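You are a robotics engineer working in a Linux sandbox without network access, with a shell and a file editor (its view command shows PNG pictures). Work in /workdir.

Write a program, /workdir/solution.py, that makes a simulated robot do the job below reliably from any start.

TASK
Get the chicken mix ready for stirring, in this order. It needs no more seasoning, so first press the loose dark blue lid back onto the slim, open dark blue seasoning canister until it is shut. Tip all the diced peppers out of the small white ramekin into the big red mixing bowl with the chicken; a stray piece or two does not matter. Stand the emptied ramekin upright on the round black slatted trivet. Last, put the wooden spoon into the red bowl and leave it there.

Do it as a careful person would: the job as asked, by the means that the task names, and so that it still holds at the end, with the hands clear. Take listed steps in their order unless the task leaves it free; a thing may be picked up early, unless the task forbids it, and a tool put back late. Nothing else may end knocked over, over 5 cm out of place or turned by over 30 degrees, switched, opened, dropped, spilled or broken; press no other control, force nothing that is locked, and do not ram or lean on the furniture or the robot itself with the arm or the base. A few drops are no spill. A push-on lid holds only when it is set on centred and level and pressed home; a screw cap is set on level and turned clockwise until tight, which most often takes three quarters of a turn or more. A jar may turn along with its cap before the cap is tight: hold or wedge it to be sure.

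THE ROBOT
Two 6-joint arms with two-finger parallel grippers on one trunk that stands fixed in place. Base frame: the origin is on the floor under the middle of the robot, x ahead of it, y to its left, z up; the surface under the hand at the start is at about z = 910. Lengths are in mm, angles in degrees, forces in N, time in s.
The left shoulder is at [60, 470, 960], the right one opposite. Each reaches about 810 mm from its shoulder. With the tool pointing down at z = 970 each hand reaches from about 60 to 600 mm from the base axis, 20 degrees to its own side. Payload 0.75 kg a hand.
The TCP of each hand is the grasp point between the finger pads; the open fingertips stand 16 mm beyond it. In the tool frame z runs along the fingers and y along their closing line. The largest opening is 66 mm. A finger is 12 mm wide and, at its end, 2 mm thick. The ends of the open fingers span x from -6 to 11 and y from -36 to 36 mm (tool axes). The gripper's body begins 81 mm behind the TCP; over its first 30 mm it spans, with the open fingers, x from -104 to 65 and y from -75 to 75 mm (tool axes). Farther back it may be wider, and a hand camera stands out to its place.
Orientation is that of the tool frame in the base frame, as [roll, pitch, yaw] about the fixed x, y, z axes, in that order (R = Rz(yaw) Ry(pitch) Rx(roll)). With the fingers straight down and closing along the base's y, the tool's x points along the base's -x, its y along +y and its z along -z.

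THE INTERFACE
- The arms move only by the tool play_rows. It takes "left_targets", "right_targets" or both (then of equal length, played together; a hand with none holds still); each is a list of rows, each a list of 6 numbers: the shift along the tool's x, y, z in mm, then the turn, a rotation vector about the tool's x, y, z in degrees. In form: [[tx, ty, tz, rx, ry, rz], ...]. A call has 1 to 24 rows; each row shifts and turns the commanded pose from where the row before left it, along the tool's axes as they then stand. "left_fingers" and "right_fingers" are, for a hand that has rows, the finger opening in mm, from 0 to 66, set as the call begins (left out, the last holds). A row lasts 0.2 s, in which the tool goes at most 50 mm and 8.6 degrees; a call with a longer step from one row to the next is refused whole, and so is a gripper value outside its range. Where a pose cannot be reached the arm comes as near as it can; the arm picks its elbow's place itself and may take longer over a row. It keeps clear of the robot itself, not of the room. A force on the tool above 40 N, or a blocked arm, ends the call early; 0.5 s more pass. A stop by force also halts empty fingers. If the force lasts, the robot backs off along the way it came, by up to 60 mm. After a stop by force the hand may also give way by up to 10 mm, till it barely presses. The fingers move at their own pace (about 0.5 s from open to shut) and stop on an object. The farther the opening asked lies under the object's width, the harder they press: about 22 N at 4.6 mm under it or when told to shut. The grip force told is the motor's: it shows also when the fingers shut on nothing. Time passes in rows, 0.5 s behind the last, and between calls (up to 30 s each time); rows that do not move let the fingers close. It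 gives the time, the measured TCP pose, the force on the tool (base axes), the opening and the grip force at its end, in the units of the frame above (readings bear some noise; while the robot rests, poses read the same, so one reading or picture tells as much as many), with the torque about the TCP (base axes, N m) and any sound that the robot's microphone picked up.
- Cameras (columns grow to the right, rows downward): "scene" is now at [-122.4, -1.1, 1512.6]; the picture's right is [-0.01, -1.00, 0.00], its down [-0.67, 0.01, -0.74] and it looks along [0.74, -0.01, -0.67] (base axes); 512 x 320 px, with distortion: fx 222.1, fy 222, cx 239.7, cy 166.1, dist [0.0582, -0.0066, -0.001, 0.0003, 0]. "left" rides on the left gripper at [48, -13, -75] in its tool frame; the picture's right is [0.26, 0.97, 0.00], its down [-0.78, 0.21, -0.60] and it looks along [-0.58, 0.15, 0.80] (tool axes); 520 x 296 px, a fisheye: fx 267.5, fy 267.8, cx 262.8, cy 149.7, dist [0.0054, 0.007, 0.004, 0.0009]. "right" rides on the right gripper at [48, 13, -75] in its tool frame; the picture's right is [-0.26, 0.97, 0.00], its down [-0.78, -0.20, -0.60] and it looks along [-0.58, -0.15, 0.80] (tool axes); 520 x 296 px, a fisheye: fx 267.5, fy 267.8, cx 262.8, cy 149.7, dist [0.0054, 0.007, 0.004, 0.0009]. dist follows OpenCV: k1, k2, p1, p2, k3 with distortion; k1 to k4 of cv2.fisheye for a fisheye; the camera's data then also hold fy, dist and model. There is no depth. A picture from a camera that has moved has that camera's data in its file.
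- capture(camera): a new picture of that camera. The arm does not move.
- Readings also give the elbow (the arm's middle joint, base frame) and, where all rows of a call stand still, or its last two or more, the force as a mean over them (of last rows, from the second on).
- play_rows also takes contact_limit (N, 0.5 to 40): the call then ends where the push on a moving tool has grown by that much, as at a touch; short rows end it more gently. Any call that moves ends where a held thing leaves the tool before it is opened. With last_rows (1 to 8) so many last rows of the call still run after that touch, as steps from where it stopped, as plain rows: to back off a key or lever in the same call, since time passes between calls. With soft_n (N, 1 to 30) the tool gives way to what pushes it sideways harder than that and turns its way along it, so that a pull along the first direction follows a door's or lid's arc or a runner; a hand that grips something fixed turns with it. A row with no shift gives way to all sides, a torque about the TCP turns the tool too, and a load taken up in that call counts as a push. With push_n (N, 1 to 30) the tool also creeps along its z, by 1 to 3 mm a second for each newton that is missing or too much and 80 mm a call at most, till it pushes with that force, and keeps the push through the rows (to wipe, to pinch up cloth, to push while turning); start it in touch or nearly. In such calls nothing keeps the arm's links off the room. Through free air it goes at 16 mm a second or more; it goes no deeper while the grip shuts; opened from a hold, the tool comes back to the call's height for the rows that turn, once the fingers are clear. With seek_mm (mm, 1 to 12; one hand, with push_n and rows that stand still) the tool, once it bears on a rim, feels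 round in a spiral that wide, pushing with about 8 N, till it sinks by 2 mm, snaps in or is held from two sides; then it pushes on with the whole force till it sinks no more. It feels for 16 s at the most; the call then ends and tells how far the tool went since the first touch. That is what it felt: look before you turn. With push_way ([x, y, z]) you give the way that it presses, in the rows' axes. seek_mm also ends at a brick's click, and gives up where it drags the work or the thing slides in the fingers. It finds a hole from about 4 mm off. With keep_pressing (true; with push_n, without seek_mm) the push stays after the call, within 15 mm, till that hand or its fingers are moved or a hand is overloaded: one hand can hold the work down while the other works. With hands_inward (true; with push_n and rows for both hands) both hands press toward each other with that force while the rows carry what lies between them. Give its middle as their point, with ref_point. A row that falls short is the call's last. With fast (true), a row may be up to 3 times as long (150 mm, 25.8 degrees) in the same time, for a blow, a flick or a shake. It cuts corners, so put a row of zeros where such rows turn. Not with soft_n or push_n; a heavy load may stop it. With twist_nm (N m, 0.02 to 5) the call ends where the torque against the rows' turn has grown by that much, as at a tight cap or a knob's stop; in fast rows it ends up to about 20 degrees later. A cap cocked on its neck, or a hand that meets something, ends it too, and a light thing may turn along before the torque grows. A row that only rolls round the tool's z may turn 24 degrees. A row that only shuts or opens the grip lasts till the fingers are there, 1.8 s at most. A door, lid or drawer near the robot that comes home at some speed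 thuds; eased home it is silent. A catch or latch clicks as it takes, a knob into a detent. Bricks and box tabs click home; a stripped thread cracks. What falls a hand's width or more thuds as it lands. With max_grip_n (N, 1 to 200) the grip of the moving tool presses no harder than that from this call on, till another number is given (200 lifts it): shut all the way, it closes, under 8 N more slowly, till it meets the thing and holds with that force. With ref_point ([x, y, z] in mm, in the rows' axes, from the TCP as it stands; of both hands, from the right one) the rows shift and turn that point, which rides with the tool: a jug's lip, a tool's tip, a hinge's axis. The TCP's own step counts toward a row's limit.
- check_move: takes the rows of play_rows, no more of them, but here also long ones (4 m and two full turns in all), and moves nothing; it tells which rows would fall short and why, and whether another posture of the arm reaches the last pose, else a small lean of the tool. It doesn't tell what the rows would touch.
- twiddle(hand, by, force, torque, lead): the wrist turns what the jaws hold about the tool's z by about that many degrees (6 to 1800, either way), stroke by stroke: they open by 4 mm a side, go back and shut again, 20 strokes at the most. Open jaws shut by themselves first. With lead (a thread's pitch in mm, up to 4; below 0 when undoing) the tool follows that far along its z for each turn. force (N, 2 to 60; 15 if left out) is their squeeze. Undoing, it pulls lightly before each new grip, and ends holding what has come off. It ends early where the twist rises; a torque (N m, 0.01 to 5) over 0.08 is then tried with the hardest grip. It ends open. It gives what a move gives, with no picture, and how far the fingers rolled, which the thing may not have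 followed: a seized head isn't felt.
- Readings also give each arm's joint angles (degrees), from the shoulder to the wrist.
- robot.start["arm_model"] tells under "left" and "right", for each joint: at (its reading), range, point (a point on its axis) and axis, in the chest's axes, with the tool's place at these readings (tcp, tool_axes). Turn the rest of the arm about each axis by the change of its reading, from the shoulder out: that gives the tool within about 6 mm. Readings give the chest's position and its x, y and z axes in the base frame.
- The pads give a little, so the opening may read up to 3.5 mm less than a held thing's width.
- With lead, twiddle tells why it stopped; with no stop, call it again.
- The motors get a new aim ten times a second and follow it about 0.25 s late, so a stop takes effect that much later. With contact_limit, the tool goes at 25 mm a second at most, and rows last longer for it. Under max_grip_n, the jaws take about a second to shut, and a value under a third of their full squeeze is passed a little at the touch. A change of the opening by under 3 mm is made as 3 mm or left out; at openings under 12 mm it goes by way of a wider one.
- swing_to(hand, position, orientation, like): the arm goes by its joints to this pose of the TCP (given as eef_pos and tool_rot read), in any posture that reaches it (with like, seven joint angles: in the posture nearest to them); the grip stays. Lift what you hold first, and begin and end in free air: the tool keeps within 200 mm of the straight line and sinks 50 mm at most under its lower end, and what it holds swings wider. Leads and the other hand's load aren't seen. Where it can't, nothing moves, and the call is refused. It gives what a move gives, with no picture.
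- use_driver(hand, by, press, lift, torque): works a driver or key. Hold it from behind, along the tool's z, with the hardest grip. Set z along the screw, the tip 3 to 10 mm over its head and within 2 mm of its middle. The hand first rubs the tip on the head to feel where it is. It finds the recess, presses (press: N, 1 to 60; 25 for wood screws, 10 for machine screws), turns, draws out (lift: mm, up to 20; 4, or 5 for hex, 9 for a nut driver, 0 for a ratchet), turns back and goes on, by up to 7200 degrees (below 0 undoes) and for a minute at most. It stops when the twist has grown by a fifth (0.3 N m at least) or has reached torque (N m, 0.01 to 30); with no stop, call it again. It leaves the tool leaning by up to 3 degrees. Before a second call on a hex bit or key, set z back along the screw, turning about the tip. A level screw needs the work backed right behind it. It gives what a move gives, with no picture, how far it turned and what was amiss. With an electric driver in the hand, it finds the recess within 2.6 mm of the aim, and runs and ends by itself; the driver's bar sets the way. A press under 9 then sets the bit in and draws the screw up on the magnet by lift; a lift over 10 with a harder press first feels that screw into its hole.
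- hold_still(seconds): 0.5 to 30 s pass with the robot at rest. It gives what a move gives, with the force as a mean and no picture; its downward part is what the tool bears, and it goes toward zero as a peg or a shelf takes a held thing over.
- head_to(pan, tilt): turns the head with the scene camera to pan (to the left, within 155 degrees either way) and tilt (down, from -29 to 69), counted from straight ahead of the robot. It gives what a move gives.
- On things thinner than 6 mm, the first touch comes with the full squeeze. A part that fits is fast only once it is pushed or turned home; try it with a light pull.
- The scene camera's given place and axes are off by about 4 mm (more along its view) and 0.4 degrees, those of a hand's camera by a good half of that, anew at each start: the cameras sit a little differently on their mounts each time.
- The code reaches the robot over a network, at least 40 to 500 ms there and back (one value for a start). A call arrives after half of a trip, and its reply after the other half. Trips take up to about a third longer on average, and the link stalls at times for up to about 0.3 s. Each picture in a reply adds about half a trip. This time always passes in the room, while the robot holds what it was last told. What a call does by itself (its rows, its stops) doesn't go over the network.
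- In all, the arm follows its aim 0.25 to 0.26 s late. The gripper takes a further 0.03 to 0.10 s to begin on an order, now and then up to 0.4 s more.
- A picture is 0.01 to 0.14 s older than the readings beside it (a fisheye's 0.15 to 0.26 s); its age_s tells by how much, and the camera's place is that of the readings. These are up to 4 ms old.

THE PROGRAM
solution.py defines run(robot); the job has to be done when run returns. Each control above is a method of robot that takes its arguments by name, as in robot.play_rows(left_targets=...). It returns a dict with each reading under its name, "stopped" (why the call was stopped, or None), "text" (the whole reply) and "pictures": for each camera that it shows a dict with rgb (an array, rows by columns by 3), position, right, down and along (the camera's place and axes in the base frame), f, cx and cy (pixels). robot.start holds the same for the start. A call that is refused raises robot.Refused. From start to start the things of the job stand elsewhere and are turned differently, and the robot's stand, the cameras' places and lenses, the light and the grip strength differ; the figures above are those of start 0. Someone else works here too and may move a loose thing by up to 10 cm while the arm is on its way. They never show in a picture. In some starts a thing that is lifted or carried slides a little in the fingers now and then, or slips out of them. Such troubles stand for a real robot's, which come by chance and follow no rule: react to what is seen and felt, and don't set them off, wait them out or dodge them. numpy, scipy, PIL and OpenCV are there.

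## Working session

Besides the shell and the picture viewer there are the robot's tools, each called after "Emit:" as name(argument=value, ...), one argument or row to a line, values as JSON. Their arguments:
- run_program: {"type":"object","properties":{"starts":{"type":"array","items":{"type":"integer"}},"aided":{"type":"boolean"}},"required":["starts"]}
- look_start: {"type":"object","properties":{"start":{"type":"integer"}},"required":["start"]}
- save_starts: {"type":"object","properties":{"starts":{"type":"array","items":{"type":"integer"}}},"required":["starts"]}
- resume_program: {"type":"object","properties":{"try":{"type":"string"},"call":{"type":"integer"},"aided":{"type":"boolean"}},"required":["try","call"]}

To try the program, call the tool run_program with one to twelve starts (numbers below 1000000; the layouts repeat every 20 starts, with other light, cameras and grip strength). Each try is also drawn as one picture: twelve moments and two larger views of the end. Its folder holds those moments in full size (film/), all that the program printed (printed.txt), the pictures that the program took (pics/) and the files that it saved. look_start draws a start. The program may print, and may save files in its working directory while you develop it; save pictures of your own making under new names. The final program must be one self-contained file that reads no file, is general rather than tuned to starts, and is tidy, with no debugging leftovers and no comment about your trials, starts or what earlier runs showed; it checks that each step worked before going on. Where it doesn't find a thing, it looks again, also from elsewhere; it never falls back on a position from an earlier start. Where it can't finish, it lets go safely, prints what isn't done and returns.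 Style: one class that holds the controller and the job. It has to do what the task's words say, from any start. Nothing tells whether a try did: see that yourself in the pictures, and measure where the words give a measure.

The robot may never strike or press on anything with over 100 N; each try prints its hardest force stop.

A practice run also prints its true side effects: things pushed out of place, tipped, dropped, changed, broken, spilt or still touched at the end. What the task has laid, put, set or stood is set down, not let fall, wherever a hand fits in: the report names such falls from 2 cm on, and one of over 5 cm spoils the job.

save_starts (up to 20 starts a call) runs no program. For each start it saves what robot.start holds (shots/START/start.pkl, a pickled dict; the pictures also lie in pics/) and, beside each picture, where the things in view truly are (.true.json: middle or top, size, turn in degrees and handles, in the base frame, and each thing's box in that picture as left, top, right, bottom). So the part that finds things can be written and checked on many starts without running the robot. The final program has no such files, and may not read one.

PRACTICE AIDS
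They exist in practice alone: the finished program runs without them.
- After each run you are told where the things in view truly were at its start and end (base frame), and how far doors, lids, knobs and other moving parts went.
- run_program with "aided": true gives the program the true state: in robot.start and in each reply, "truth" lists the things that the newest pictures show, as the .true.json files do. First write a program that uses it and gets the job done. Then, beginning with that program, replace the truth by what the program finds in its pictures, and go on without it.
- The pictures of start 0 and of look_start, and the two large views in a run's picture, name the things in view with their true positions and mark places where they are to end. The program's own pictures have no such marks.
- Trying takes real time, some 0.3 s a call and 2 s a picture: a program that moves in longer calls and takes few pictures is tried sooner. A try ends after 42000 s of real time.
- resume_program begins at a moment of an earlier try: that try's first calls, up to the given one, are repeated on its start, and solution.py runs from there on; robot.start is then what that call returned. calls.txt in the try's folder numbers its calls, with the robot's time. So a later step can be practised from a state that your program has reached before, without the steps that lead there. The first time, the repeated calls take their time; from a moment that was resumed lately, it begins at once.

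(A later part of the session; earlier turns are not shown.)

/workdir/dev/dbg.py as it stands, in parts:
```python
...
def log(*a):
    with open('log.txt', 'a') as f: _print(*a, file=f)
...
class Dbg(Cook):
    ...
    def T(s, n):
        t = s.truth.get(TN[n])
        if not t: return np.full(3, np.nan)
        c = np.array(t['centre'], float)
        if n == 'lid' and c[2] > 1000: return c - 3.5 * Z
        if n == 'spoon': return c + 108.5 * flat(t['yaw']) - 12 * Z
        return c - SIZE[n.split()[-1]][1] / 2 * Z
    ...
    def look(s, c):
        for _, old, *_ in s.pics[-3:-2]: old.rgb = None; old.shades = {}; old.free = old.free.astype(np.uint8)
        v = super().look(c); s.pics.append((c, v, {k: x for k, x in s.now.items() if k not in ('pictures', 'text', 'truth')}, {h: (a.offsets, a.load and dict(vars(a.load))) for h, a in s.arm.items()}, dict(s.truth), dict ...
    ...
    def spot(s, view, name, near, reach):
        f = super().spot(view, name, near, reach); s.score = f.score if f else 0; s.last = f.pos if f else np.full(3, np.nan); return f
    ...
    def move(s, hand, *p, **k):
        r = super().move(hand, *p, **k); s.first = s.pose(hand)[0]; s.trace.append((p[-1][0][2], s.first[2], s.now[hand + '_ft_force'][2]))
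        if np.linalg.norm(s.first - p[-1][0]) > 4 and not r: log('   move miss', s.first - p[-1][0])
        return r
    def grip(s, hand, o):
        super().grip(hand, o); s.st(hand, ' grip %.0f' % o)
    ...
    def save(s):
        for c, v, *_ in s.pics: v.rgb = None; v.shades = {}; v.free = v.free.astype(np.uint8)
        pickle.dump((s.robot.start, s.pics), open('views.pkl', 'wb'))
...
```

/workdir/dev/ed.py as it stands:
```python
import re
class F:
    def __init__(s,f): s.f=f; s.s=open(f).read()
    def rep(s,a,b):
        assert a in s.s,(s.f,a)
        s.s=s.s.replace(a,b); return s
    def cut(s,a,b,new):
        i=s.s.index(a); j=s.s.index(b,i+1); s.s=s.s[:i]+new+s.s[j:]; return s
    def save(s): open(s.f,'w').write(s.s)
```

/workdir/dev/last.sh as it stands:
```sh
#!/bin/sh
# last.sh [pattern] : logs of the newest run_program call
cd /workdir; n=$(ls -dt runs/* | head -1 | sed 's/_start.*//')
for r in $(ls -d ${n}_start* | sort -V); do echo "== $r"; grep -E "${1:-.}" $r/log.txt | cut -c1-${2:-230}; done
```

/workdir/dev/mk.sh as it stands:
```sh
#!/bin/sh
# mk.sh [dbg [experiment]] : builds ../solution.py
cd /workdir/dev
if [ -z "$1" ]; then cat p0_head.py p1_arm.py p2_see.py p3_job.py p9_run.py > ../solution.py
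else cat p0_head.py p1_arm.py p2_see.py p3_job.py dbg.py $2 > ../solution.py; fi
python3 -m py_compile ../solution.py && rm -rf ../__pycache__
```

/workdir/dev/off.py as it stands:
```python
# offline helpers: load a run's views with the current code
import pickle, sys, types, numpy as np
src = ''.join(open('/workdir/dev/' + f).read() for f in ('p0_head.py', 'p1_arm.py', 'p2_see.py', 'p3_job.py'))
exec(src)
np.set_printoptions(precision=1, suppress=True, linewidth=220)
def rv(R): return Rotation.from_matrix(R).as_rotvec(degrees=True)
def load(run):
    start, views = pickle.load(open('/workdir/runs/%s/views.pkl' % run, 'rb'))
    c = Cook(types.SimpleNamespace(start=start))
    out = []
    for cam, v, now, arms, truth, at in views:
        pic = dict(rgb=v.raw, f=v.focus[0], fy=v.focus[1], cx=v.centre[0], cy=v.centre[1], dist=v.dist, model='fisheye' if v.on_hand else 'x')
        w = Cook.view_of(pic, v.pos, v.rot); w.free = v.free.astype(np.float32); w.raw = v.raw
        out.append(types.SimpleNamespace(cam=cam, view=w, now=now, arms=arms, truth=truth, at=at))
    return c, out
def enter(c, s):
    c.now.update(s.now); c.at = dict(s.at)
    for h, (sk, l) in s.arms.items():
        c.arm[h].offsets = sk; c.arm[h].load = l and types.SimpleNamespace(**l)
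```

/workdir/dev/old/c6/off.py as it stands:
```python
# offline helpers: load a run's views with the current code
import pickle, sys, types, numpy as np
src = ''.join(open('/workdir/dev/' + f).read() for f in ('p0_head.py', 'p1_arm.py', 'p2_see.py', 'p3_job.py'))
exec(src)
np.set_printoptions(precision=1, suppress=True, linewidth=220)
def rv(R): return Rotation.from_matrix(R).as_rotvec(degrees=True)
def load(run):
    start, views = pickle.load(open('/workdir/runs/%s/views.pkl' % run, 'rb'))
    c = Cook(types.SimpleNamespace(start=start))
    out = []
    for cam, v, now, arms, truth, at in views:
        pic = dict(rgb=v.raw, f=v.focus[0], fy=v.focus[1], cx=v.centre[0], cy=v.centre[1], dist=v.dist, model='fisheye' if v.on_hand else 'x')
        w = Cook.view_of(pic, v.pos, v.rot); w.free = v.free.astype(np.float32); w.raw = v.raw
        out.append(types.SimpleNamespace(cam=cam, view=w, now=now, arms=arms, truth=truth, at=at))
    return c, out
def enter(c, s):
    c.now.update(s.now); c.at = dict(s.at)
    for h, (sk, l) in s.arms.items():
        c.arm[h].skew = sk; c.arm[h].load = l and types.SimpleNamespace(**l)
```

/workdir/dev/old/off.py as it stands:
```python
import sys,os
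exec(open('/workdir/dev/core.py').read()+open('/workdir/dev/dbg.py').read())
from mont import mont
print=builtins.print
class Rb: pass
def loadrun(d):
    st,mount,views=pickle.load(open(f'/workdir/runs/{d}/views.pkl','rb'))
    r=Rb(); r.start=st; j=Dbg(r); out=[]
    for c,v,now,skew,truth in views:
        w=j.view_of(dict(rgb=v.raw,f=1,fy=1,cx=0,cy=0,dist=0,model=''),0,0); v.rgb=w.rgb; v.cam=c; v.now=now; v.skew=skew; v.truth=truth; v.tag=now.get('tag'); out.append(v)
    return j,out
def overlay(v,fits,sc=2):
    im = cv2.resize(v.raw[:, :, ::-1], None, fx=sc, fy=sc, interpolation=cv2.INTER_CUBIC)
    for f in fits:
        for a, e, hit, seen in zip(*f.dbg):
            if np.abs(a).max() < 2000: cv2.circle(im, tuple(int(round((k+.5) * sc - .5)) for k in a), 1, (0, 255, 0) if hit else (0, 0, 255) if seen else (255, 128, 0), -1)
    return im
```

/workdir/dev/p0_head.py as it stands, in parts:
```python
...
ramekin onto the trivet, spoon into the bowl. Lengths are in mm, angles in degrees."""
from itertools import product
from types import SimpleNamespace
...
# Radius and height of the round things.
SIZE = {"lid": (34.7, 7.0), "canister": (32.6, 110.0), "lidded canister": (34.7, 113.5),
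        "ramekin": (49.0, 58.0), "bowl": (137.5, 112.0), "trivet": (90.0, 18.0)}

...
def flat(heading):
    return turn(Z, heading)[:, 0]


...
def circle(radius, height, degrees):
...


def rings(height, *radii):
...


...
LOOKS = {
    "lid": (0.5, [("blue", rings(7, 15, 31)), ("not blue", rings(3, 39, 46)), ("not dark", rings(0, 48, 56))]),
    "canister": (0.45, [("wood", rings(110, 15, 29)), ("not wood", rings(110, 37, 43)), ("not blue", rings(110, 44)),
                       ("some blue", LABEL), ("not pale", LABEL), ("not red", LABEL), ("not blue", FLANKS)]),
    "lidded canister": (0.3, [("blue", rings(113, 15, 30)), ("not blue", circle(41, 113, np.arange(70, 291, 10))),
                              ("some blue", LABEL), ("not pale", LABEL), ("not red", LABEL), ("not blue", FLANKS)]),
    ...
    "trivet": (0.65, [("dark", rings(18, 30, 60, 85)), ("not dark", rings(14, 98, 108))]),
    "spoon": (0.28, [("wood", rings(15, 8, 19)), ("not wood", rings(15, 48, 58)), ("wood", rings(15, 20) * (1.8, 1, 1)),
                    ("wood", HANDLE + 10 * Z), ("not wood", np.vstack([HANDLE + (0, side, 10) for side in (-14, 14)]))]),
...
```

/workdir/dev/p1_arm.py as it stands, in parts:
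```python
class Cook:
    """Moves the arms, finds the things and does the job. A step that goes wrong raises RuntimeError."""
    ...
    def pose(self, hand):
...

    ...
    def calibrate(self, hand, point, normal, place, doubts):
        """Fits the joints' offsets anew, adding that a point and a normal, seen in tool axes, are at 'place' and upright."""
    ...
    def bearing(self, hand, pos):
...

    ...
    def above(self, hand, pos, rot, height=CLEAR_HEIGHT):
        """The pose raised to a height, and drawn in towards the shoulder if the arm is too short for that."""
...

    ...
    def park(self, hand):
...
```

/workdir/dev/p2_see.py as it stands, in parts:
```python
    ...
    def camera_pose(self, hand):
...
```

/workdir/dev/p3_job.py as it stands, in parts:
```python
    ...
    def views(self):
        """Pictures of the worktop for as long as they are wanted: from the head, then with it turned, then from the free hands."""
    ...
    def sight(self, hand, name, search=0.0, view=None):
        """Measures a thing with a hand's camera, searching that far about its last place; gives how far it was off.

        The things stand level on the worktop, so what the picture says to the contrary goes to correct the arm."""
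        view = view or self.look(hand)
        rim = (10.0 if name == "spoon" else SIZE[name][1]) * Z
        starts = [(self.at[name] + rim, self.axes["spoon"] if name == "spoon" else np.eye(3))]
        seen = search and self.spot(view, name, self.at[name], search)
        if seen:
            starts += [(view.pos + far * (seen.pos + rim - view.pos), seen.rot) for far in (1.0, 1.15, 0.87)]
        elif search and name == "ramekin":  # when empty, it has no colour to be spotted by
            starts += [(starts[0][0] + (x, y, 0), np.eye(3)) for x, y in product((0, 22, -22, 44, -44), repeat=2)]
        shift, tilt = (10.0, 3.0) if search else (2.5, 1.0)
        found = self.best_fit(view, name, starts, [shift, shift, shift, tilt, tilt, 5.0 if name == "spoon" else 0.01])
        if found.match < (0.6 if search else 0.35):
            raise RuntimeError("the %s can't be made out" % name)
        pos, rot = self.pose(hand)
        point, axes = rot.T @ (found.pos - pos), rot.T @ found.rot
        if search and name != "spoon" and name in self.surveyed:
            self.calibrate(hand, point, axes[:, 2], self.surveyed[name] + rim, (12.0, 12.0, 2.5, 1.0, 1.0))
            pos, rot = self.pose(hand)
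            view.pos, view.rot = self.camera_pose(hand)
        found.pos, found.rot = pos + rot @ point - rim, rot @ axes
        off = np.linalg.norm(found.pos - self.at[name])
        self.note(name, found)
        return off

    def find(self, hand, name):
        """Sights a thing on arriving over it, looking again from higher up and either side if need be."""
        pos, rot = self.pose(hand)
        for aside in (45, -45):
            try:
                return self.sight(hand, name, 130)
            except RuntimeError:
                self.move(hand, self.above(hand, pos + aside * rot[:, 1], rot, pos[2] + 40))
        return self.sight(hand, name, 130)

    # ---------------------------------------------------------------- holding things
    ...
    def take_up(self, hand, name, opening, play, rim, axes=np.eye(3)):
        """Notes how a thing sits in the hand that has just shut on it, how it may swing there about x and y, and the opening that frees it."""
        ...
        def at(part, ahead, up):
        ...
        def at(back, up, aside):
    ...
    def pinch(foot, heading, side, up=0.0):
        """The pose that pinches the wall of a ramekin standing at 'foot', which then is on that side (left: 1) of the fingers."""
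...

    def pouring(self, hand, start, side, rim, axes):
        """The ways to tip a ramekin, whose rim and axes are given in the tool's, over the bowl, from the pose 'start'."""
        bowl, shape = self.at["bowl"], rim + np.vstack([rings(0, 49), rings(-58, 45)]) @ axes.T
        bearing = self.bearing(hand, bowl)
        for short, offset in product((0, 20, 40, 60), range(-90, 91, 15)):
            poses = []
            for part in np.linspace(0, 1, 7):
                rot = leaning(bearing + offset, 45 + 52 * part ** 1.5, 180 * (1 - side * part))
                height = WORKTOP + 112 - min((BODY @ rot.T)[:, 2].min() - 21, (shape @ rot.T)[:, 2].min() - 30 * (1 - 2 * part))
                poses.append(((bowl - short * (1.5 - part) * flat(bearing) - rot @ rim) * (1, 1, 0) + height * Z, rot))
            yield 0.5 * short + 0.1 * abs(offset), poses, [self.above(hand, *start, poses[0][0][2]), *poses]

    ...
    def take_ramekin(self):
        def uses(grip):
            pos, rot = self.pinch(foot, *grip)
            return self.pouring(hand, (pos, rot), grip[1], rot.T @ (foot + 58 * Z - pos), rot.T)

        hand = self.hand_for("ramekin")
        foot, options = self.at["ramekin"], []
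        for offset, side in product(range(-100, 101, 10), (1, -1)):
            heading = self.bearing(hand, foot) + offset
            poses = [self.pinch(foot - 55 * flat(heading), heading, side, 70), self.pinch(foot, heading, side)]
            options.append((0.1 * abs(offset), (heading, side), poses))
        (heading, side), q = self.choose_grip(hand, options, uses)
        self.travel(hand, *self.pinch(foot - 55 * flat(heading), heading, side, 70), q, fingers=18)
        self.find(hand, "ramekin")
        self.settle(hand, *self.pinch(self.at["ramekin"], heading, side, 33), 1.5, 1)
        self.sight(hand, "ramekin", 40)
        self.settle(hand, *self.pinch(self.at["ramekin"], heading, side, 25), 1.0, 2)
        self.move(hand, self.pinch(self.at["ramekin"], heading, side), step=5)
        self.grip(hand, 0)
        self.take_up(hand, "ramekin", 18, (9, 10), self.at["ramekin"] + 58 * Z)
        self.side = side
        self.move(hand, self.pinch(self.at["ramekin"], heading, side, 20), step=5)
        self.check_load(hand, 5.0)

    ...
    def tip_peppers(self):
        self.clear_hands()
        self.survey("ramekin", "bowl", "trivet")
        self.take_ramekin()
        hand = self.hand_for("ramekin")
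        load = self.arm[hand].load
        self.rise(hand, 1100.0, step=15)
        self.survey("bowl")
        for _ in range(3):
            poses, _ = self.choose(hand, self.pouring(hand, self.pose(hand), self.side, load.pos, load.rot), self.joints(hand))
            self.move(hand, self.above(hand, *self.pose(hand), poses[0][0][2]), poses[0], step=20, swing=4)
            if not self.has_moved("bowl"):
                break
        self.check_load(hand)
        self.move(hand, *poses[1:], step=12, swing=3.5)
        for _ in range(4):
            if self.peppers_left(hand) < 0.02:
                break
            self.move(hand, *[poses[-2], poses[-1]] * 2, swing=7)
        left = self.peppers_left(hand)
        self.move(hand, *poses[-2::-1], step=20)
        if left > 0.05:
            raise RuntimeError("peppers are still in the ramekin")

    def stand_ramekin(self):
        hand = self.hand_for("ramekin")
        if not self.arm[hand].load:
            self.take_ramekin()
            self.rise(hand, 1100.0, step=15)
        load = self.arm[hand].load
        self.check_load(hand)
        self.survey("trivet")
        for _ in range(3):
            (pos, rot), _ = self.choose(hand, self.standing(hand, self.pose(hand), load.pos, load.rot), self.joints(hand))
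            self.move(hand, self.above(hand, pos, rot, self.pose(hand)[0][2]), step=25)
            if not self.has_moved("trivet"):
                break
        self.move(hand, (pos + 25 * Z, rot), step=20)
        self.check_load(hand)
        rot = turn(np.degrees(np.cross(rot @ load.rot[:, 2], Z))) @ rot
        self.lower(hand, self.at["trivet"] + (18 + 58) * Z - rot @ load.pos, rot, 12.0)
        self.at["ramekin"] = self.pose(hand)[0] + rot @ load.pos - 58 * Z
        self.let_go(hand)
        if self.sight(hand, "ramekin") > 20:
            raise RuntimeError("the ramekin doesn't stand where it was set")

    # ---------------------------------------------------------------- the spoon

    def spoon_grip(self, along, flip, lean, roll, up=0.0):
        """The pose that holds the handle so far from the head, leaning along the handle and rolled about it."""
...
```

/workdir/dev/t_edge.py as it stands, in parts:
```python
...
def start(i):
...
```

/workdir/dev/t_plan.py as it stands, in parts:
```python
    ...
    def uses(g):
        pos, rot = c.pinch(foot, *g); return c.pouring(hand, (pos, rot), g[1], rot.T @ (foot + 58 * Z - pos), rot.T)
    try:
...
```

```bash
cd /workdir/dev; cat > e13.py <<'EOF'
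class E(Dbg):
    """remembers each thing 55..100 mm from where it is, just before the arm sets out for it"""
    def __init__(s, robot):
        super().__init__(robot); s.done = set(); s.rng = np.random.default_rng(int(robot.start['pictures']['scene']['rgb'].sum()))
    def fool(s, tag, name):
        if tag in s.done: return
        s.done.add(tag); R = lambda n: 30 if n == 'spoon' else SIZE[n][0]
        for _ in range(500):
            d = s.rng.uniform(55, 100) * flat(s.rng.uniform(0, 360)); p = s.at[name] + d
            others = [n for n in ('canister', 'ramekin', 'bowl', 'trivet') if n != name and n in s.at]
            if s.edge + R(name) + 10 < p[0] < s.edge + 370 and all(np.hypot(*(p - s.at[n])[:2]) > R(n) + R(name) + 12 for n in others): break
        else: return log('FOOL none', tag)
        s.at[name] = p
        if name in s.surveyed: s.surveyed[name] = s.surveyed[name] + d
        log('FOOL', tag, d)
    def attempt(s, words, step):
        log('STEP', words, 'c%d' % s.calls); return super().attempt(words, step)
    def pull_lid(s, *a): s.fool('rake', 'lid'); super().pull_lid(*a)
    def set_lid(s, *a): s.fool('set', 'canister'); super().set_lid(*a)
    def look_down_on_lid(s, *a): s.fool('down', 'canister'); return super().look_down_on_lid(*a)
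    def take_ramekin(s): s.fool('ramekin', 'ramekin'); super().take_ramekin()
    def pouring(s, hand, *a):
        if s.arm[hand].load: s.fool('pour', 'bowl')
        return super().pouring(hand, *a)
    def standing(s, *a): s.fool('stand', 'trivet'); return super().standing(*a)
    def take_spoon(s, *a): s.fool('spoon', 'spoon'); super().take_spoon(*a)
    def laying(s, hand, *a):
        if s.arm[hand].load: s.fool('lay', 'bowl')
        return super().laying(hand, *a)
EXP = E
EOF
./mk.sh dbg e13.py
```

```text
(no output)
```

Emit:
run_program(
  starts=[63,64,66,69],
  aided=true,
)

```text
start 63: the program ran to its end; ended at 267 s after 211 calls; force stops 0; side effects: none; picture: runs/065_start63/film.png
truly, at the start (base frame, mm): seasoning canister middle [400.0, -280.0, 965.0], turned -90.0 degrees; ramekin middle [360.0, 190.0, 939.0], turned -90.0 degrees; mixing bowl middle [400.0, -50.0, 966.0], turned -90.0 degrees; trivet middle [340.0, 360.0, 919.0], turned -90.0 degrees; wooden spoon middle [537.0, -345.0, 922.0], turned -89.0 degrees; canister lid middle [340.0, -380.0, 914.0], turned -90.0 degrees; spoon rest middle [537.0, -335.0, 917.0], turned -89.0 degrees; top worktop unit drawer middle [458.0, 370.0, 780.0], slid to 0.0 (shut 0.0, open 475.0)
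truly, at the end (base frame, mm): seasoning canister middle [401.0, -278.0, 965.0], turned -92.0 degrees; ramekin middle [335.0, 375.0, 957.0], turned -80.0 degrees; mixing bowl middle [399.0, -50.0, 966.0], turned -91.0 degrees; trivet middle [340.0, 360.0, 919.0], turned -90.0 degrees; wooden spoon middle [386.0, 27.0, 1009.0], turned -92.0 degrees; canister lid middle [401.0, -278.0, 1018.0], turned -97.0 degrees; spoon rest middle [538.0, -335.0, 917.0], turned -89.0 degrees; top worktop unit drawer middle [458.0, 370.0, 780.0], slid to 0.0 (shut 0.0, open 475.0); chip bowl middle [580.0, -750.0, 953.0], turned -90.0 degrees
truly, parts that move: top worktop unit drawer slides from 0 (shut) to 475 (open) mm: 0 at the start, 0 to 0 on the way, 0 at the end; right pan cupboard door turns from 0 (shut) to 108 (open) degrees: 0 at the start, 0 to 0 on the way, 0 at the end; left pan cupboard door turns from 0 (shut) to 108 (open) degrees: 0 at the start, 0 to 0 on the way, 0 at the end; second worktop unit drawer slides from 0 (shut) to 475 (open) mm: 0 at the start, 0 to 0 on the way, 0 at the end
could not put the spoon into the bowl: the spoon can't be made out
done

start 64: the program ran to its end; ended at 320 s after 223 calls; force stops 0; side effects: none; picture: runs/065_start64/film.png
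truly, at the start (base frame, mm): seasoning canister middle [400.0, -280.0, 965.0], turned -90.0 degrees; ramekin middle [360.0, 190.0, 939.0], turned -90.0 degrees; mixing bowl middle [400.0, -50.0, 966.0], turned -90.0 degrees; trivet middle [340.0, 360.0, 919.0], turned -90.0 degrees; wooden spoon middle [537.0, -345.0, 922.0], turned -89.0 degrees; canister lid middle [340.0, -380.0, 914.0], turned -90.0 degrees; spoon rest middle [537.0, -335.0, 917.0], turned -89.0 degrees; top worktop unit drawer middle [458.0, 370.0, 780.0], slid to 0.0 (shut 0.0, open 475.0)
truly, at the end (base frame, mm): seasoning canister middle [401.0, -280.0, 965.0], turned -92.0 degrees; ramekin middle [349.0, 378.0, 957.0], turned -68.0 degrees; mixing bowl middle [400.0, -50.0, 966.0], turned -90.0 degrees; trivet middle [340.0, 360.0, 919.0], turned -90.0 degrees; wooden spoon middle [355.0, 23.0, 1011.0], turned -60.0 degrees; canister lid middle [401.0, -280.0, 1018.0], turned -107.0 degrees; spoon rest middle [538.0, -335.0, 917.0], turned -89.0 degrees; top worktop unit drawer middle [458.0, 370.0, 780.0], slid to 0.0 (shut 0.0, open 475.0)
truly, parts that move: top worktop unit drawer slides from 0 (shut) to 475 (open) mm: 0 at the start, 0 to 0 on the way, 0 at the end; right pan cupboard door turns from 0 (shut) to 108 (open) degrees: 0 at the start, 0 to 0 on the way, 0 at the end; left pan cupboard door turns from 0 (shut) to 108 (open) degrees: 0 at the start, 0 to 0 on the way, 0 at the end; second worktop unit drawer slides from 0 (shut) to 475 (open) mm: 0 at the start, 0 to 0 on the way, 0 at the end
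could not shut the canister: the lid hangs askew in the fingers
done

start 66: the program ran to its end; ended at 298 s after 209 calls; force stops 0; side effects: none; picture: runs/065_start66/film.png
truly, at the start (base frame, mm): seasoning canister middle [400.0, -280.0, 965.0], turned -90.0 degrees; ramekin middle [360.0, 190.0, 939.0], turned -90.0 degrees; mixing bowl middle [400.0, -50.0, 966.0], turned -90.0 degrees; trivet middle [340.0, 360.0, 919.0], turned -90.0 degrees; wooden spoon middle [537.0, -345.0, 922.0], turned -89.0 degrees; canister lid middle [340.0, -380.0, 914.0], turned -90.0 degrees; spoon rest middle [537.0, -335.0, 917.0], turned -89.0 degrees; top worktop unit drawer middle [458.0, 370.0, 780.0], slid to 0.0 (shut 0.0, open 475.0)
truly, at the end (base frame, mm): seasoning canister middle [402.0, -281.0, 965.0], turned -90.0 degrees; ramekin middle [351.0, 408.0, 957.0], turned -55.0 degrees; mixing bowl middle [400.0, -50.0, 966.0], turned -90.0 degrees; trivet middle [340.0, 360.0, 919.0], turned -90.0 degrees; wooden spoon middle [411.0, 32.0, 1011.0], turned -119.0 degrees; canister lid middle [402.0, -281.0, 1018.0], turned -96.0 degrees; spoon rest middle [530.0, -335.0, 917.0], turned -90.0 degrees; top worktop unit drawer middle [458.0, 370.0, 780.0], slid to 0.0 (shut 0.0, open 475.0)
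truly, parts that move: top worktop unit drawer slides from 0 (shut) to 475 (open) mm: 0 at the start, 0 to 0 on the way, 0 at the end; right pan cupboard door turns from 0 (shut) to 108 (open) degrees: 0 at the start, 0 to 0 on the way, 0 at the end; left pan cupboard door turns from 0 (shut) to 108 (open) degrees: 0 at the start, 0 to 0 on the way, 0 at the end; second worktop unit drawer slides from 0 (shut) to 475 (open) mm: 0 at the start, 0 to 0 on the way, 0 at the end
could not put the spoon into the bowl: the spoon can't be made out
done

start 69: the program ran to its end; ended at 273 s after 195 calls; force stops 0; side effects: none; picture: runs/065_start69/film.png
truly, at the start (base frame, mm): seasoning canister middle [400.0, -230.0, 965.0], turned -90.0 degrees; ramekin middle [360.0, 240.0, 939.0], turned -90.0 degrees; mixing bowl middle [400.0, 0.0, 966.0], turned -90.0 degrees; trivet middle [340.0, 410.0, 919.0], turned -90.0 degrees; wooden spoon middle [537.0, -295.0, 922.0], turned -89.0 degrees; canister lid middle [340.0, -330.0, 914.0], turned -90.0 degrees; spoon rest middle [537.0, -285.0, 917.0], turned -89.0 degrees; top worktop unit drawer middle [458.0, 420.0, 780.0], slid to 0.0 (shut 0.0, open 475.0); chip bowl middle [580.0, -700.0, 953.0], turned -90.0 degrees
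truly, at the end (base frame, mm): seasoning canister middle [400.0, -230.0, 965.0], turned -90.0 degrees; ramekin middle [320.0, 404.0, 957.0], turned -44.0 degrees; mixing bowl middle [400.0, 0.0, 966.0], turned -90.0 degrees; trivet middle [340.0, 410.0, 919.0], turned -90.0 degrees; wooden spoon middle [327.0, 39.0, 1010.0], turned -46.0 degrees; canister lid middle [400.0, -230.0, 1018.0], turned -56.0 degrees; spoon rest middle [539.0, -284.0, 917.0], turned -89.0 degrees; top worktop unit drawer middle [458.0, 420.0, 780.0], slid to 0.0 (shut 0.0, open 475.0); chip bowl middle [580.0, -700.0, 953.0], turned -90.0 degrees
truly, parts that move: top worktop unit drawer slides from 0 (shut) to 475 (open) mm: 0 at the start, 0 to 0 on the way, 0 at the end; right pan cupboard door turns from 0 (shut) to 108 (open) degrees: 0 at the start, 0 to 0 on the way, 0 at the end; left pan cupboard door turns from 0 (shut) to 108 (open) degrees: 0 at the start, 0 to 0 on the way, 0 at the end; second worktop unit drawer slides from 0 (shut) to 475 (open) mm: 0 at the start, 0 to 0 on the way, 0 at the end
done
```

```bash
cd /workdir; dev/last.sh 'FOOL|STOP|PRINT|Error|moved|sight.*score 0\.[1-9]|sight.*spoon|LID down' 175 | sed 's/off \[[^]]*\]//'
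```

```text
== runs/065_start63
FOOL rake [-71.9 -35.5   0. ]
 sight v2 lid [ 340.5 -384.7  909.1] err [ 0.5 -4.7 -1.4]  score 0.97 match 1.00/3
 sight v5 lid [ 344.8 -377.9  910.7] err [4.8 2.1 0.2]  score 0.77 match 1.00/2
 sight v8 lid [ 252.5 -228.3  909.4] err [ 1.5  3.7 -1.1]  score 0.91 match 1.00/1
 sight v11 lid [ 237.7 -226.7  910.9] err [2.7 6.3 0.4]  score 0.40 match 0.99/1
 sight v12 lid [ 238.6 -224.7  914.5] err [3.6 8.3 4. ]  score 0.56 match 1.00/1
FOOL set [ 14.6 -68.4   0. ]
 sight v15 canister [ 408.3 -282.7  920.4] err [ 8.3 -2.7 10.4]  score 0.82 match 0.94/3
 sight v16 canister [ 407.2 -280.3  915.6] err [ 7.2 -0.3  5.6]  score 0.83 match 0.95/1
FOOL down [-86.8   5.1   0. ]
LID down v19 c72 shift [12.3 -4.7] err [13.7  1.1  3.5] match 0.83 score 1.00 lid-can -13,5,57 t10 high 339 can 400,-280
LID down v21 c86 shift None err [6.3 1.  3.1] match 0.88 score 0.83 lid-can 0,0,55 t0 high 180 can 401,-278
FOOL ramekin [ 59.2 -28.8   0. ]
FOOL pour [57.3 15.8  0. ]
 moved bowl True [-57.6 -16.5   0. ] score 0.71
 moved bowl False [ 0.4 -0.6  0. ] score 0.73
FOOL stand [95.9 17.3  0. ]
 moved trivet True [-96.4 -16.6   0. ] score 0.91
 moved trivet False [ 0. -1.  0.] score 0.91
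FOOL spoon [-89.   17.1   0. ]
 sight v43 spoon [ 450.5 -433.6  910. ] err [-88.4  19.8   0. ]  score 0.30 match 0.54/8
 sight v44 spoon [ 450.5 -433.6  910. ] err [-88.4  19.8   0. ]  score 0.28 match 0.52/8
 sight v45 spoon [ 450.5 -433.6  910. ] err [-88.4  19.8   0. ]  score 0.19 match 0.18/8
PRINT could not put the spoon into the bowl: the spoon can't be made out
 sight v49 spoon [ 550.7 -449.7  912.3] err [11.8  3.8  2.3]  score 1.00 match 0.99/1
 sight v50 spoon [ 546.  -456.4  909.4] err [ 7.1 -2.9 -0.6]  score 0.93 match 0.72/8
 moved bowl False [ 0.3 -0.   0. ] score 0.86
FOOL lay [53.3 58.1  0. ]
 moved bowl True [-52.7 -58.    0. ] score 0.71
 moved bowl False [-0.  -0.1  0. ] score 0.75
PRINT done
== runs/065_start64
FOOL rake [-58.3  70.5   0. ]
 sight v2 lid [ 434.1 -298.5  908.3] err [94.1 81.5 -2.2]  score 0.75 match 0.70/8
 sight v5 lid [ 350.5 -386.3  927.9] err [10.5 -6.3 17.4]  score 0.48 match 0.99/3
 sight v8 lid [ 260.8 -238.   914.5] err [ 6.8 -1.   4. ]  score 0.78 match 1.00/3
 sight v11 lid [ 242.4 -234.7  911.3] err [8.4 1.3 0.8]  score 0.41 match 0.92/1
 sight v12 lid [ 241.3 -233.7  910.5] err [ 7.3  2.3 -0. ]  score 0.59 match 1.00/1
PRINT could not shut the canister: the lid hangs askew in the fingers
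 sight v18 lid [ 237.4 -231.4  909.9] err [ 6.4  2.6 -0.6]  score 0.47 match 1.00/1
 sight v19 lid [ 236.6 -230.7  910.3] err [ 5.6  3.3 -0.2]  score 0.54 match 1.00/1
FOOL set [ 72.6 -31.    0. ]
 sight v22 canister [ 408.3 -276.9  912.5] err [8.3 3.1 2.5]  score 0.86 match 0.94/4
 sight v23 canister [ 410.  -281.4  911.5] err [10.  -1.4  1.5]  score 0.80 match 0.96/1
FOOL down [-66.8  23.1   0. ]
LID down v26 c95 shift [11.7  0.5] err [ 9.   0.6 -0.8] match 0.98 score 1.00 lid-can -13,0,57 t10 high 0 can 400,-280
LID down v28 c109 shift None err [ 7.5  0.6 -0.6] match 1.00 score 0.84 lid-can 1,0,55 t0 high 180 can 401,-279
FOOL ramekin [-71.2  -1.2   0. ]
 sight v32 ramekin [355.1 189.8 910. ] err [-4.9 -0.2 -0. ]  score 0.96 match 1.00/3
 sight v33 ramekin [353.7 186.  911.7] err [-6.3 -4.   1.7]  score 0.96 match 1.00/2
FOOL pour [ 90.5 -14.2   0. ]
 moved bowl True [-91.4  12.7   0. ] score 0.73
 moved bowl False [0.2 0.4 0. ] score 0.67
FOOL stand [82.8 43.3  0. ]
 moved trivet True [-81.1 -42.1   0. ] score 0.88
 moved trivet False [-1.1 -1.1  0. ] score 0.88
FOOL spoon [ 40.5 -90.5   0. ]
 sight v50 spoon [ 587.  -545.6  910. ] err [ 48.1 -92.1   0. ]  score 0.40 match 0.16/8
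 sight v51 spoon [ 546.1 -455.3  908.3] err [ 7.2 -1.8 -1.7]  score 0.23 match 0.78/8
 sight v52 spoon [ 548.  -451.6  911.4] err [9.1 1.9 1.4]  score 0.93 match 0.84/8
 moved bowl False [ 0.  -0.2  0. ] score 0.79
FOOL lay [ 61.3 -25.5   0. ]
 moved bowl True [-62.7  26.1   0. ] score 0.70
 moved bowl False [ 0.4 -0.1  0. ] score 0.66
PRINT done
== runs/065_start66
FOOL rake [ 41.8 -52.4   0. ]
 sight v2 lid [ 363.3 -406.5  909.7] err [ 23.3 -26.5  -0.8]  score 0.54 match 0.97/3
 sight v5 lid [ 358.2 -380.6  912.6] err [18.2 -0.6  2.1]  score 0.48 match 1.00/3
 sight v8 lid [ 267.4 -224.5  911.4] err [15.4  3.5  0.9]  score 0.80 match 1.00/3
 sight v11 lid [ 246.2 -223.   909.6] err [10.2  5.  -0.9]  score 0.42 match 0.95/1
 sight v12 lid [ 245.4 -222.8  910.2] err [ 9.4  5.2 -0.3]  score 0.51 match 0.98/1
FOOL set [ 32.2 -44.7   0. ]
 sight v15 canister [ 413.2 -283.3  913.1] err [13.2 -3.3  3.1]  score 0.66 match 0.93/3
 sight v16 canister [ 416.8 -289.9  912.4] err [16.8 -9.9  2.4]  score 0.91 match 0.93/1
FOOL down [-53.8 -38.4   0. ]
LID down v19 c70 shift [12.2 -2.4] err [ 19.8 -12.7  -1.1] match 0.90 score 1.00 lid-can -13,2,57 t10 high 351 can 400,-280
LID down v21 c82 shift None err [ 19.2 -12.5  -0.7] match 0.96 score 0.81 lid-can 0,-1,55 t0 high 90 can 402,-280
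FOOL ramekin [-58.  -56.4   0. ]
 sight v25 ramekin [334.3 163.5 910.5] err [-25.7 -26.5   0.5]  score 0.95 match 1.00/3
 sight v26 ramekin [322.7 155.1 910.3] err [-37.3 -34.9   0.3]  score 0.99 match 1.00/1
FOOL pour [ 64.5 -41.4   0. ]
 moved bowl True [-65.4  39.9   0. ] score 0.76
 moved bowl False [-0.1  1.2  0. ] score 0.74
FOOL stand [30.8 52.8  0. ]
 moved trivet True [-31.9 -49.9   0. ] score 0.90
 moved trivet False [-1.4  0.4  0. ] score 0.87
FOOL spoon [33.4 56.4  0. ]
 sight v43 spoon [ 581.  -399.5  910. ] err [42.1 54.   0. ]  score 0.00 match 0.01/2
 sight v44 spoon [ 581.  -399.5  910. ] err [42.1 54.   0. ]  score 0.00 match 0.02/2
 sight v45 spoon [ 581.  -399.5  910. ] err [42.1 54.   0. ]  score 0.00 match 0.00/2
PRINT could not put the spoon into the bowl: the spoon can't be made out
 sight v49 spoon [ 551.1 -467.7  913.9] err [ 12.2 -14.3   3.9]  score 0.94 match 0.96/1
 sight v50 spoon [ 550.8 -471.8  907.9] err [ 11.9 -18.3  -2.1]  score 0.93 match 0.78/8
 moved bowl False [-0.2 -0.   0. ] score 0.84
FOOL lay [ 63.5 -19.7   0. ]
 moved bowl True [-62.7  19.2   0. ] score 0.76
 moved bowl False [-0.6  0.6  0. ] score 0.76
PRINT done
== runs/065_start69
FOOL rake [-30.8 -49.1   0. ]
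 sight v8 lid [ 252.4 -242.6  910.7] err [ 0.4 -6.6  0.2]  score 0.91 match 1.00/2
 sight v11 lid [ 236.2 -196.6  912.4] err [1.2 4.4 1.9]  score 0.47 match 1.00/2
 sight v12 lid [ 237.4 -197.1  911.7] err [2.4 3.9 1.2]  score 0.58 match 1.00/1
FOOL set [66.7 15.1  0. ]
 sight v15 canister [ 402.6 -225.   912. ] err [2.6 5.  2. ]  score 0.81 match 0.76/8
 sight v16 canister [ 394.2 -224.7  914. ] err [-5.8  5.3  4. ]  score 0.77 match 0.70/8
FOOL down [ 46.7 -72.7   0. ]
LID down v19 c68 shift [16.3  0.9] err [-1.5  3.1 -4.5] match 0.84 score 0.98 lid-can -17,-1,56 t11 high 3 can 400,-230
LID down v21 c83 shift None err [-1.7  1.9 -5. ] match 0.97 score 0.99 lid-can 0,0,55 t0 high 180 can 400,-230
FOOL ramekin [56.9 -3.8  0. ]
 sight v26 ramekin [376.9 246.2 910. ] err [16.9  6.2  0. ]  score 0.91 match 0.95/1
FOOL pour [63.9 -6.5  0. ]
 moved bowl True [-64.2   6.    0. ] score 0.76
 moved bowl False [0.1 0.1 0. ] score 0.75
FOOL stand [57.1 29.2  0. ]
 moved trivet True [-56.1 -27.9   0. ] score 0.84
 moved trivet False [-9.9 -5.6  0. ] score 0.81
FOOL spoon [37.4 71.7  0. ]
 sight v43 spoon [ 538.9 -389.7  916.2] err [ 0.  13.8  6.2]  score 1.00 match 0.82/8
 sight v44 spoon [ 538.7 -403.3  909. ] err [-0.2  0.2 -1. ]  score 0.95 match 0.73/8
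 moved bowl False [0.1 0.1 0. ] score 0.89
FOOL lay [13.4 67.8  0. ]
 moved bowl True [-13.1 -67.8   0. ] score 0.72
 moved bowl False [-0.6  0.1  0. ] score 0.75
PRINT done
```

```bash
cd /workdir/dev; cat > t_raw.py <<'EOF'
exec(open('off.py').read())
import glob, os, re
res={'lid':[], 'ramekin':[]}
for d in sorted(glob.glob('/workdir/runs/0[56]*_start*')):
    run=os.path.basename(d)
    if run<'053' or run[:3] in ('061','063','065') or not os.path.exists(d+'/views.pkl'): continue
    try: c,V=load(run)
    except Exception as e: print(run,e); continue
    L=open(d+'/log.txt').read()
    for name in res:
        m=re.search(r'sight v(\d+) %s '%name,L)
        if not m: continue
        s=V[int(m.group(1))]; enter(c,s); c.surveyed={}; c.arm[s.cam].offsets=np.zeros(6); a=c.at[name].copy()
        s.view.pos,s.view.rot=c.camera_pose(s.cam)
        try: c.sight(s.cam,name,130,s.view); res[name].append((*(c.at[name]-a),np.degrees(np.arccos(c.axes[name][2,2]))))
        except RuntimeError as e: print(run,e)
for n,r in res.items():
    r=np.array(r); print(n,len(r),'xy',np.sort(np.hypot(r[:,0],r[:,1])).round(),'\n z',np.sort(r[:,2]).round(),'\n tilt',np.sort(r[:,3]).round())
EOF
python3 t_raw.py
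```

```text
lid 39 xy [ 2.  3.  3.  3.  3.  4.  4.  5.  5.  5.  6.  7.  8.  8.  8.  8.  8.  8.  9.  9.  9.  9.  9. 10. 11. 11. 11. 15. 15. 17. 17. 18. 22. 22. 22. 23. 23. 24. 25.] 
 z [-26. -19.  -8.  -7.  -6.  -5.  -5.  -5.  -4.  -3.  -3.  -3.  -3.  -2.  -2.  -2.  -2.  -2.  -1.  -1.  -1.  -1.  -1.  -1.  -1.  -1.  -1.  -1.  -1.  -1.  -1.  -1.  -1.  -0.  -0.  -0.  -0.  -0.  -0.] 
 tilt [1. 1. 1. 1. 1. 1. 1. 1. 1. 2. 2. 2. 2. 2. 2. 3. 3. 3. 3. 3. 3. 3. 3. 3. 3. 3. 3. 3. 4. 4. 4. 4. 5. 5. 5. 5. 6. 6. 6.]
ramekin 28 xy [ 3.  5.  5.  5.  5.  6.  6.  7.  8.  8.  8.  8.  8.  9.  9.  9. 10. 10. 11. 11. 12. 13. 15. 17. 19. 20. 30. 30.] 
 z [-19. -11.  -9.  -8.  -7.  -7.  -5.  -5.  -4.  -4.  -3.  -3.  -3.  -2.  -1.  -0.   0.   3.   4.   7.   7.   9.   9.   9.  10.  10.  11.  14.] 
 tilt [1. 1. 1. 1. 1. 2. 2. 2. 2. 2. 2. 2. 2. 2. 2. 2. 2. 3. 3. 3. 3. 4. 4. 4. 4. 5. 8. 8.]
```

```bash
cd /workdir/dev; python3 - <<'EOF'
s=open('t_raw.py').read()
s=s.replace("c.surveyed={}; c.arm","c.surveyed={name:c.at[name].copy()}; c.arm[s.cam].sightings=[]; c.calibrate=lambda h,p,n,pl,d: Cook.calibrate(c,h,p,n,pl,(1e3,1e3,2.5,1,1)); c.arm")
open('t_raw2.py','w').write(s)
EOF
python3 t_raw2.py
```

```text
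lid 39 xy [ 0.  1.  2.  3.  6.  7.  7.  7.  8.  8.  8. 10. 10. 11. 11. 11. 11. 11. 12. 12. 12. 13. 15. 16. 16. 16. 16. 17. 17. 19. 19. 19. 19. 20. 21. 21. 22. 27. 27.] 
 z [-1. -1. -1. -1. -1. -1. -1. -1. -0. -0. -0. -0. -0. -0. -0. -0. -0. -0. -0. -0. -0. -0. -0. -0. -0. -0. -0. -0. -0. -0. -0. -0. -0.  0.  0.  0.  0.  0.  0.] 
 tilt [0. 0. 0. 0. 0. 0. 0. 0. 0. 0. 0. 0. 0. 0. 0. 0. 0. 0. 0. 0. 0. 0. 0. 0. 0. 0. 0. 0. 0. 0. 0. 0. 0. 0. 1. 1. 1. 1. 1.]
ramekin 28 xy [ 1.  3.  4.  5.  5.  7.  7.  8.  8.  8.  8.  9. 10. 10. 10. 10. 10. 11. 11. 12. 15. 16. 20. 20. 21. 23. 25. 27.] 
 z [-1. -0. -0. -0. -0. -0. -0. -0. -0. -0. -0. -0. -0. -0.  0.  0.  0.  0.  0.  0.  0.  0.  0.  0.  0.  0.  0.  1.] 
 tilt [0. 0. 0. 0. 0. 0. 0. 0. 0. 0. 0. 0. 0. 0. 0. 0. 0. 0. 0. 0. 1. 1. 1. 1. 1. 1. 1. 1.]
```

```bash
cd /workdir/dev; cat > t_triv.py <<'EOF'
exec(open('off.py').read())
import glob, os, re
LOOKS['trivet']=(0.0,LOOKS['trivet'][1])
ON=[("dark", circle(80,18,np.arange(-100,101,10.))), ("not dark", rings(14, 98, 108)), ("not dark", rings(50, 10, 25))]
for d in sorted(glob.glob('/workdir/runs/0[56]*_start*')):
    run=os.path.basename(d)
    if run<'055' or not os.path.exists(d+'/views.pkl'): continue
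    try: c,V=load(run)
    except Exception as e: continue
    S=[s for s in V if s.cam=='scene']
    if 'trivet' not in S[-1].truth or S[-1].truth['ramekin']['centre'][2]<950: continue
    out=[]
    for s in (S[0],S[-1]):
        t=np.array(s.truth['trivet']['centre'])*(1,1,0)+910*Z
        f=c.spot(s.view,'trivet',t,130); out.append('%.2f %s'%(f.score,(f.pos-t)[:2]))
    print(run,*out,(np.array(s.truth['ramekin']['centre'])-t)[:2])
EOF
python3 t_triv.py
```

```text
055_start15 0.85 [19.  12.8] 0.64 [12.9  4.6] [9. 5.]
055_start16 0.93 [1.7 1.2] 0.62 [-4.  -3.7] [3. 5.]
055_start3 0.93 [-7.1  5.9] 0.56 [-12.4   3.1] [-9.  6.]
055_start4 0.98 [-11.2 -16.3] 0.52 [-13.5 -16.6] [-7. -5.]
055_start5 0.82 [4.6 6. ] 0.60 [-4.  0.] [2. 7.]
055_start6 0.92 [-9.4  4.4] 0.66 [-14.9   1.9] [-6.  9.]
055_start7 0.89 [2.9 1.4] 0.62 [-5.6 -5.4] [1. 4.]
055_start9 0.79 [9.1 0.4] 0.59 [-0.9 -8. ] [ 5. -1.]
056_start10 0.94 [ 2.9 -1.1] 0.60 [-1.  -5.6] [ 3. -1.]
056_start12 0.87 [5.8 0.2] 0.62 [-2.5 -2.5] [ 9. -2.]
056_start13 0.79 [-3.9  7.1] 0.59 [-15.4   0.1] [-6.  5.]
056_start17 0.96 [ 0.4 -4. ] 0.57 [-5.5 -8.4] [ 1. -5.]
056_start18 0.88 [8.3 7. ] 0.67 [-1.  0.] [3. 6.]
056_start22 0.91 [-1.1 -2.6] 0.64 [-5.8 -8.2] [6. 1.]Traceback (most recent call last):
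  File "/workdir/dev/t_triv.py", line 11, in <module>
    if 'trivet' not in S[-1].truth or S[-1].truth['ramekin']['centre'][2]<950: continue
                       ~^^^^
IndexError: list index out of range
```

```bash
cd /workdir/dev; python3 - <<'EOF'
s=open('t_triv.py').read()
s=s.replace("ON=[","LOOKS['on']=0.0,[").replace("c.spot(s.view,'trivet',t,130)","c.spot(s.view,'on',t,130)").replace("    if 'trivet' not in S[-1].truth or","    if not S or 'trivet' not in S[-1].truth or 'ramekin' not in S[-1].truth or").replace("rings(50, 10, 25)","rings(55, 8, 20)").replace("np.arange(-100,101,10.)","np.arange(-130,131,10.)").replace("circle(80,18","circle(82,18")
open('t_triv.py','w').write(s)
EOF
python3 t_triv.py
```

```text
055_start15 0.39 [ 91.3 -26.6] 0.92 [20. 10.] [9. 5.]
055_start16 0.37 [57.4 36.9] 0.95 [-2.5 -1. ] [3. 5.]
055_start3 0.37 [50.6 50.4] 0.93 [-7.8  0.4] [-9.  6.]
055_start4 0.37 [ 65.5 -59.9] 0.91 [-15.  -16.5] [-7. -5.]
055_start5 0.38 [ 87.  -37.6] 0.85 [-5.2  2.8] [2. 7.]
055_start6 0.37 [60.5 23.2] 0.88 [-16.6   0.1] [-6.  9.]
055_start7 0.38 [40.6 60.5] 0.91 [-8.4 -2.6] [1. 4.]
055_start9 0.37 [64.6 44.9] 0.89 [-1.4 -5.6] [ 5. -1.]
056_start10 0.37 [72.7 16.9] 0.96 [ 0.1 -4.1] [ 3. -1.]
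056_start12 0.36 [60.5 45. ] 0.94 [ 0.3 -2.3] [ 9. -2.]
056_start13 0.38 [  58.9 -109.4] 0.78 [-16.5  -1.5] [-6.  5.]
056_start17 0.36 [10.4 73. ] 0.97 [-4.  -8.4] [ 1. -5.]
056_start18 0.37 [65.8 46.6] 0.91 [0.3 3. ] [3. 6.]
056_start22 0.38 [30.7 60.8] 0.95 [-5.5 -7. ] [6. 1.]
059_start14 0.38 [  33.5 -117.4] 0.88 [-14.    7.2] [-3.  2.]
060_start10 0.37 [72.7 16.9] 0.97 [ 0.1 -4.1] [5. 2.]
060_start12 0.37 [60.5 45. ] 0.89 [ 0.  -2.5] [15. -4.]
060_start15 0.39 [ 91.3 -26.6] 0.92 [12.5  4. ] [4. 7.]
060_start20 0.42 [-78.1  95.3] 0.94 [1.6 6.9] [-1.  7.]
060_start22 0.38 [30.7 60.8] 0.94 [-5.5 -5.5] [ 5. -2.]
062_start62 0.38 [ 74.7 -28. ] 0.91 [-8.  3.] [ 4. 10.]
064_start65 0.37 [50.5 50.5] 0.82 [-14.9   1.5] [-6.  6.]
064_start74 0.36 [44.8 58. ] 0.95 [-2.5 -5.5] [ 1. -4.]
064_start75 0.37 [66.1 -4.9] 0.86 [-14.   0.] [-17.   1.]
064_start76 0.37 [57.9 17.2] 0.76 [-23.5  -2.5] [-10.  11.]
064_start77 0.36 [53.7 37.6] 0.89 [-12.6  -6.6] [-1. -3.]
064_start79 0.36 [57.5 45. ] 0.91 [-11.   0.] [3. 3.]
065_start63 0.37 [ 72.9 -39.3] 0.89 [-12.4   2.9] [-5. 15.]
065_start64 0.38 [  38.5 -114.7] 0.86 [ 1.3 10.2] [ 9. 18.]
065_start66 0.37 [54.9 51.9] 0.76 [-4.  13.9] [11. 48.]
065_start69 0.38 [ 74.8 -37.5] 0.63 [-26.1  -1.1] [-20.  -6.]
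```

```bash
cd /workdir/dev; python3 - <<'EOF'
from ed import *
F('p0_head.py').rep('''    "spoon": (0.28,''','''    "ramekin on the trivet": (0.5, [("dark", circle(82, 18, np.arange(-130, 131, 10))), ("not dark", rings(14, 98, 108)),
                                    ("not dark", rings(55, 8, 20))]),
    "spoon": (0.28,''').rep('''SIZE = {"lid": (34.7, 7.0), "canister": (32.6, 110.0), "lidded canister": (34.7, 113.5),
        "ramekin": (49.0, 58.0), "bowl": (137.5, 112.0), "trivet": (90.0, 18.0)}''','''SIZE = {"lid": (34.7, 7.0), "canister": (32.6, 110.0), "ramekin": (49.0, 58.0), "bowl": (137.5, 112.0), "trivet": (90.0, 18.0)}''').save()
F('p3_job.py').rep('''        if search and name != "spoon" and name in self.surveyed:
            self.calibrate(hand, point, axes[:, 2], self.surveyed[name] + rim, (12.0, 12.0, 2.5, 1.0, 1.0))
            pos, rot = self.pose(hand)
            view.pos, view.rot = self.camera_pose(hand)
''','''        if search and name != "spoon" and name in self.surveyed:
            place = self.surveyed[name] + rim
            moved = np.linalg.norm((found.pos - place)[:2]) > 35  # then only its height and tilt tell about the arm
            if not moved or found.match > 0.85:
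                self.calibrate(hand, point, axes[:, 2], place, [1000.0 if moved else 12.0] * 2 + [2.5, 1.0, 1.0])
            pos, rot = self.pose(hand)
            view.pos, view.rot = self.camera_pose(hand)
''').rep('''        """Sights a thing on arriving over it, looking again from higher up and either side if need be."""
        pos, rot = self.pose(hand)
        for aside in (45, -45):
            try:
                return self.sight(hand, name, 130)
            except RuntimeError:
                self.move(hand, self.above(hand, pos + aside * rot[:, 1], rot, pos[2] + 40))
        return self.sight(hand, name, 130)
''','''        """Sights a thing on arriving over it, looking again from higher up and either side if need be; gives how far it was off."""
        pos, rot = self.pose(hand)
        for aside in (0, 45, -45):
            if aside:
                self.move(hand, self.above(hand, pos + aside * rot[:, 1], rot, pos[2] + 40))
            with suppress(RuntimeError):
                off = self.sight(hand, name, 130)
                if off < 45:
                    return off
                break
        raise RuntimeError("the %s is not where it was" % name)
''').rep('''        if self.sight(hand, "ramekin") > 20:
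            raise RuntimeError("the ramekin doesn't stand where it was set")
''','''        if self.sight(hand, "ramekin") > 20:
            raise RuntimeError("the ramekin doesn't stand where it was set")
        self.park(hand)
        if not self.spot(self.look("scene"), "ramekin on the trivet", self.at["trivet"], 130):
            raise RuntimeError("the ramekin is not on the trivet")
''').rep('''        self.take_up(hand, "ramekin", 18, (9, 10), self.at["ramekin"] + 58 * Z)
        self.side = side
''','''        self.take_up(hand, "ramekin", 18, (9, 10), self.at["ramekin"] + 58 * Z)
''').rep('''    def pouring(self, hand, start, side, rim, axes):''','''    def pouring(self, hand, start, rim, axes):''').rep('''        bearing = self.bearing(hand, bowl)
        for short''','''        bearing, side = self.bearing(hand, bowl), -np.sign(rim[1])
        for short''').rep("self.pouring(hand, (pos, rot), grip[1], rot.T","self.pouring(hand, (pos, rot), rot.T").rep("self.pouring(hand, self.pose(hand), self.side, load.pos","self.pouring(hand, self.pose(hand), load.pos").save()
F('p0_head.py').rep("from itertools import product","from contextlib import suppress\nfrom itertools import product").save()
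exec(open('off.py').read())
for side in (1,-1):
    foot=np.array([360,190,910.]); pos,rot=Cook.pinch(foot,30,side); print(side, rot.T@(foot+58*Z-pos))
EOF
sed -i 's/c.pouring(hand, (pos, rot), g\[1\], /c.pouring(hand, (pos, rot), /' t_plan.py; grep -n "SIZE\[" dbg.py e13.py
```

```text
1 [  9.7 -46.   -1.6]
-1 [ 9.7 46.  -1.6]
dbg.py:24:        return c - SIZE[n.split()[-1]][1] / 2 * Z
e13.py:7:        s.done.add(tag); R = lambda n: 30 if n == 'spoon' else SIZE[n][0]
```

```bash
cd /workdir/dev; sed -i 's/uniform(55, 100)/uniform(25, 100)/; s/55\.\.100/25..100/' e13.py; ./mk.sh dbg e13.py
```

```text
(no output)
```

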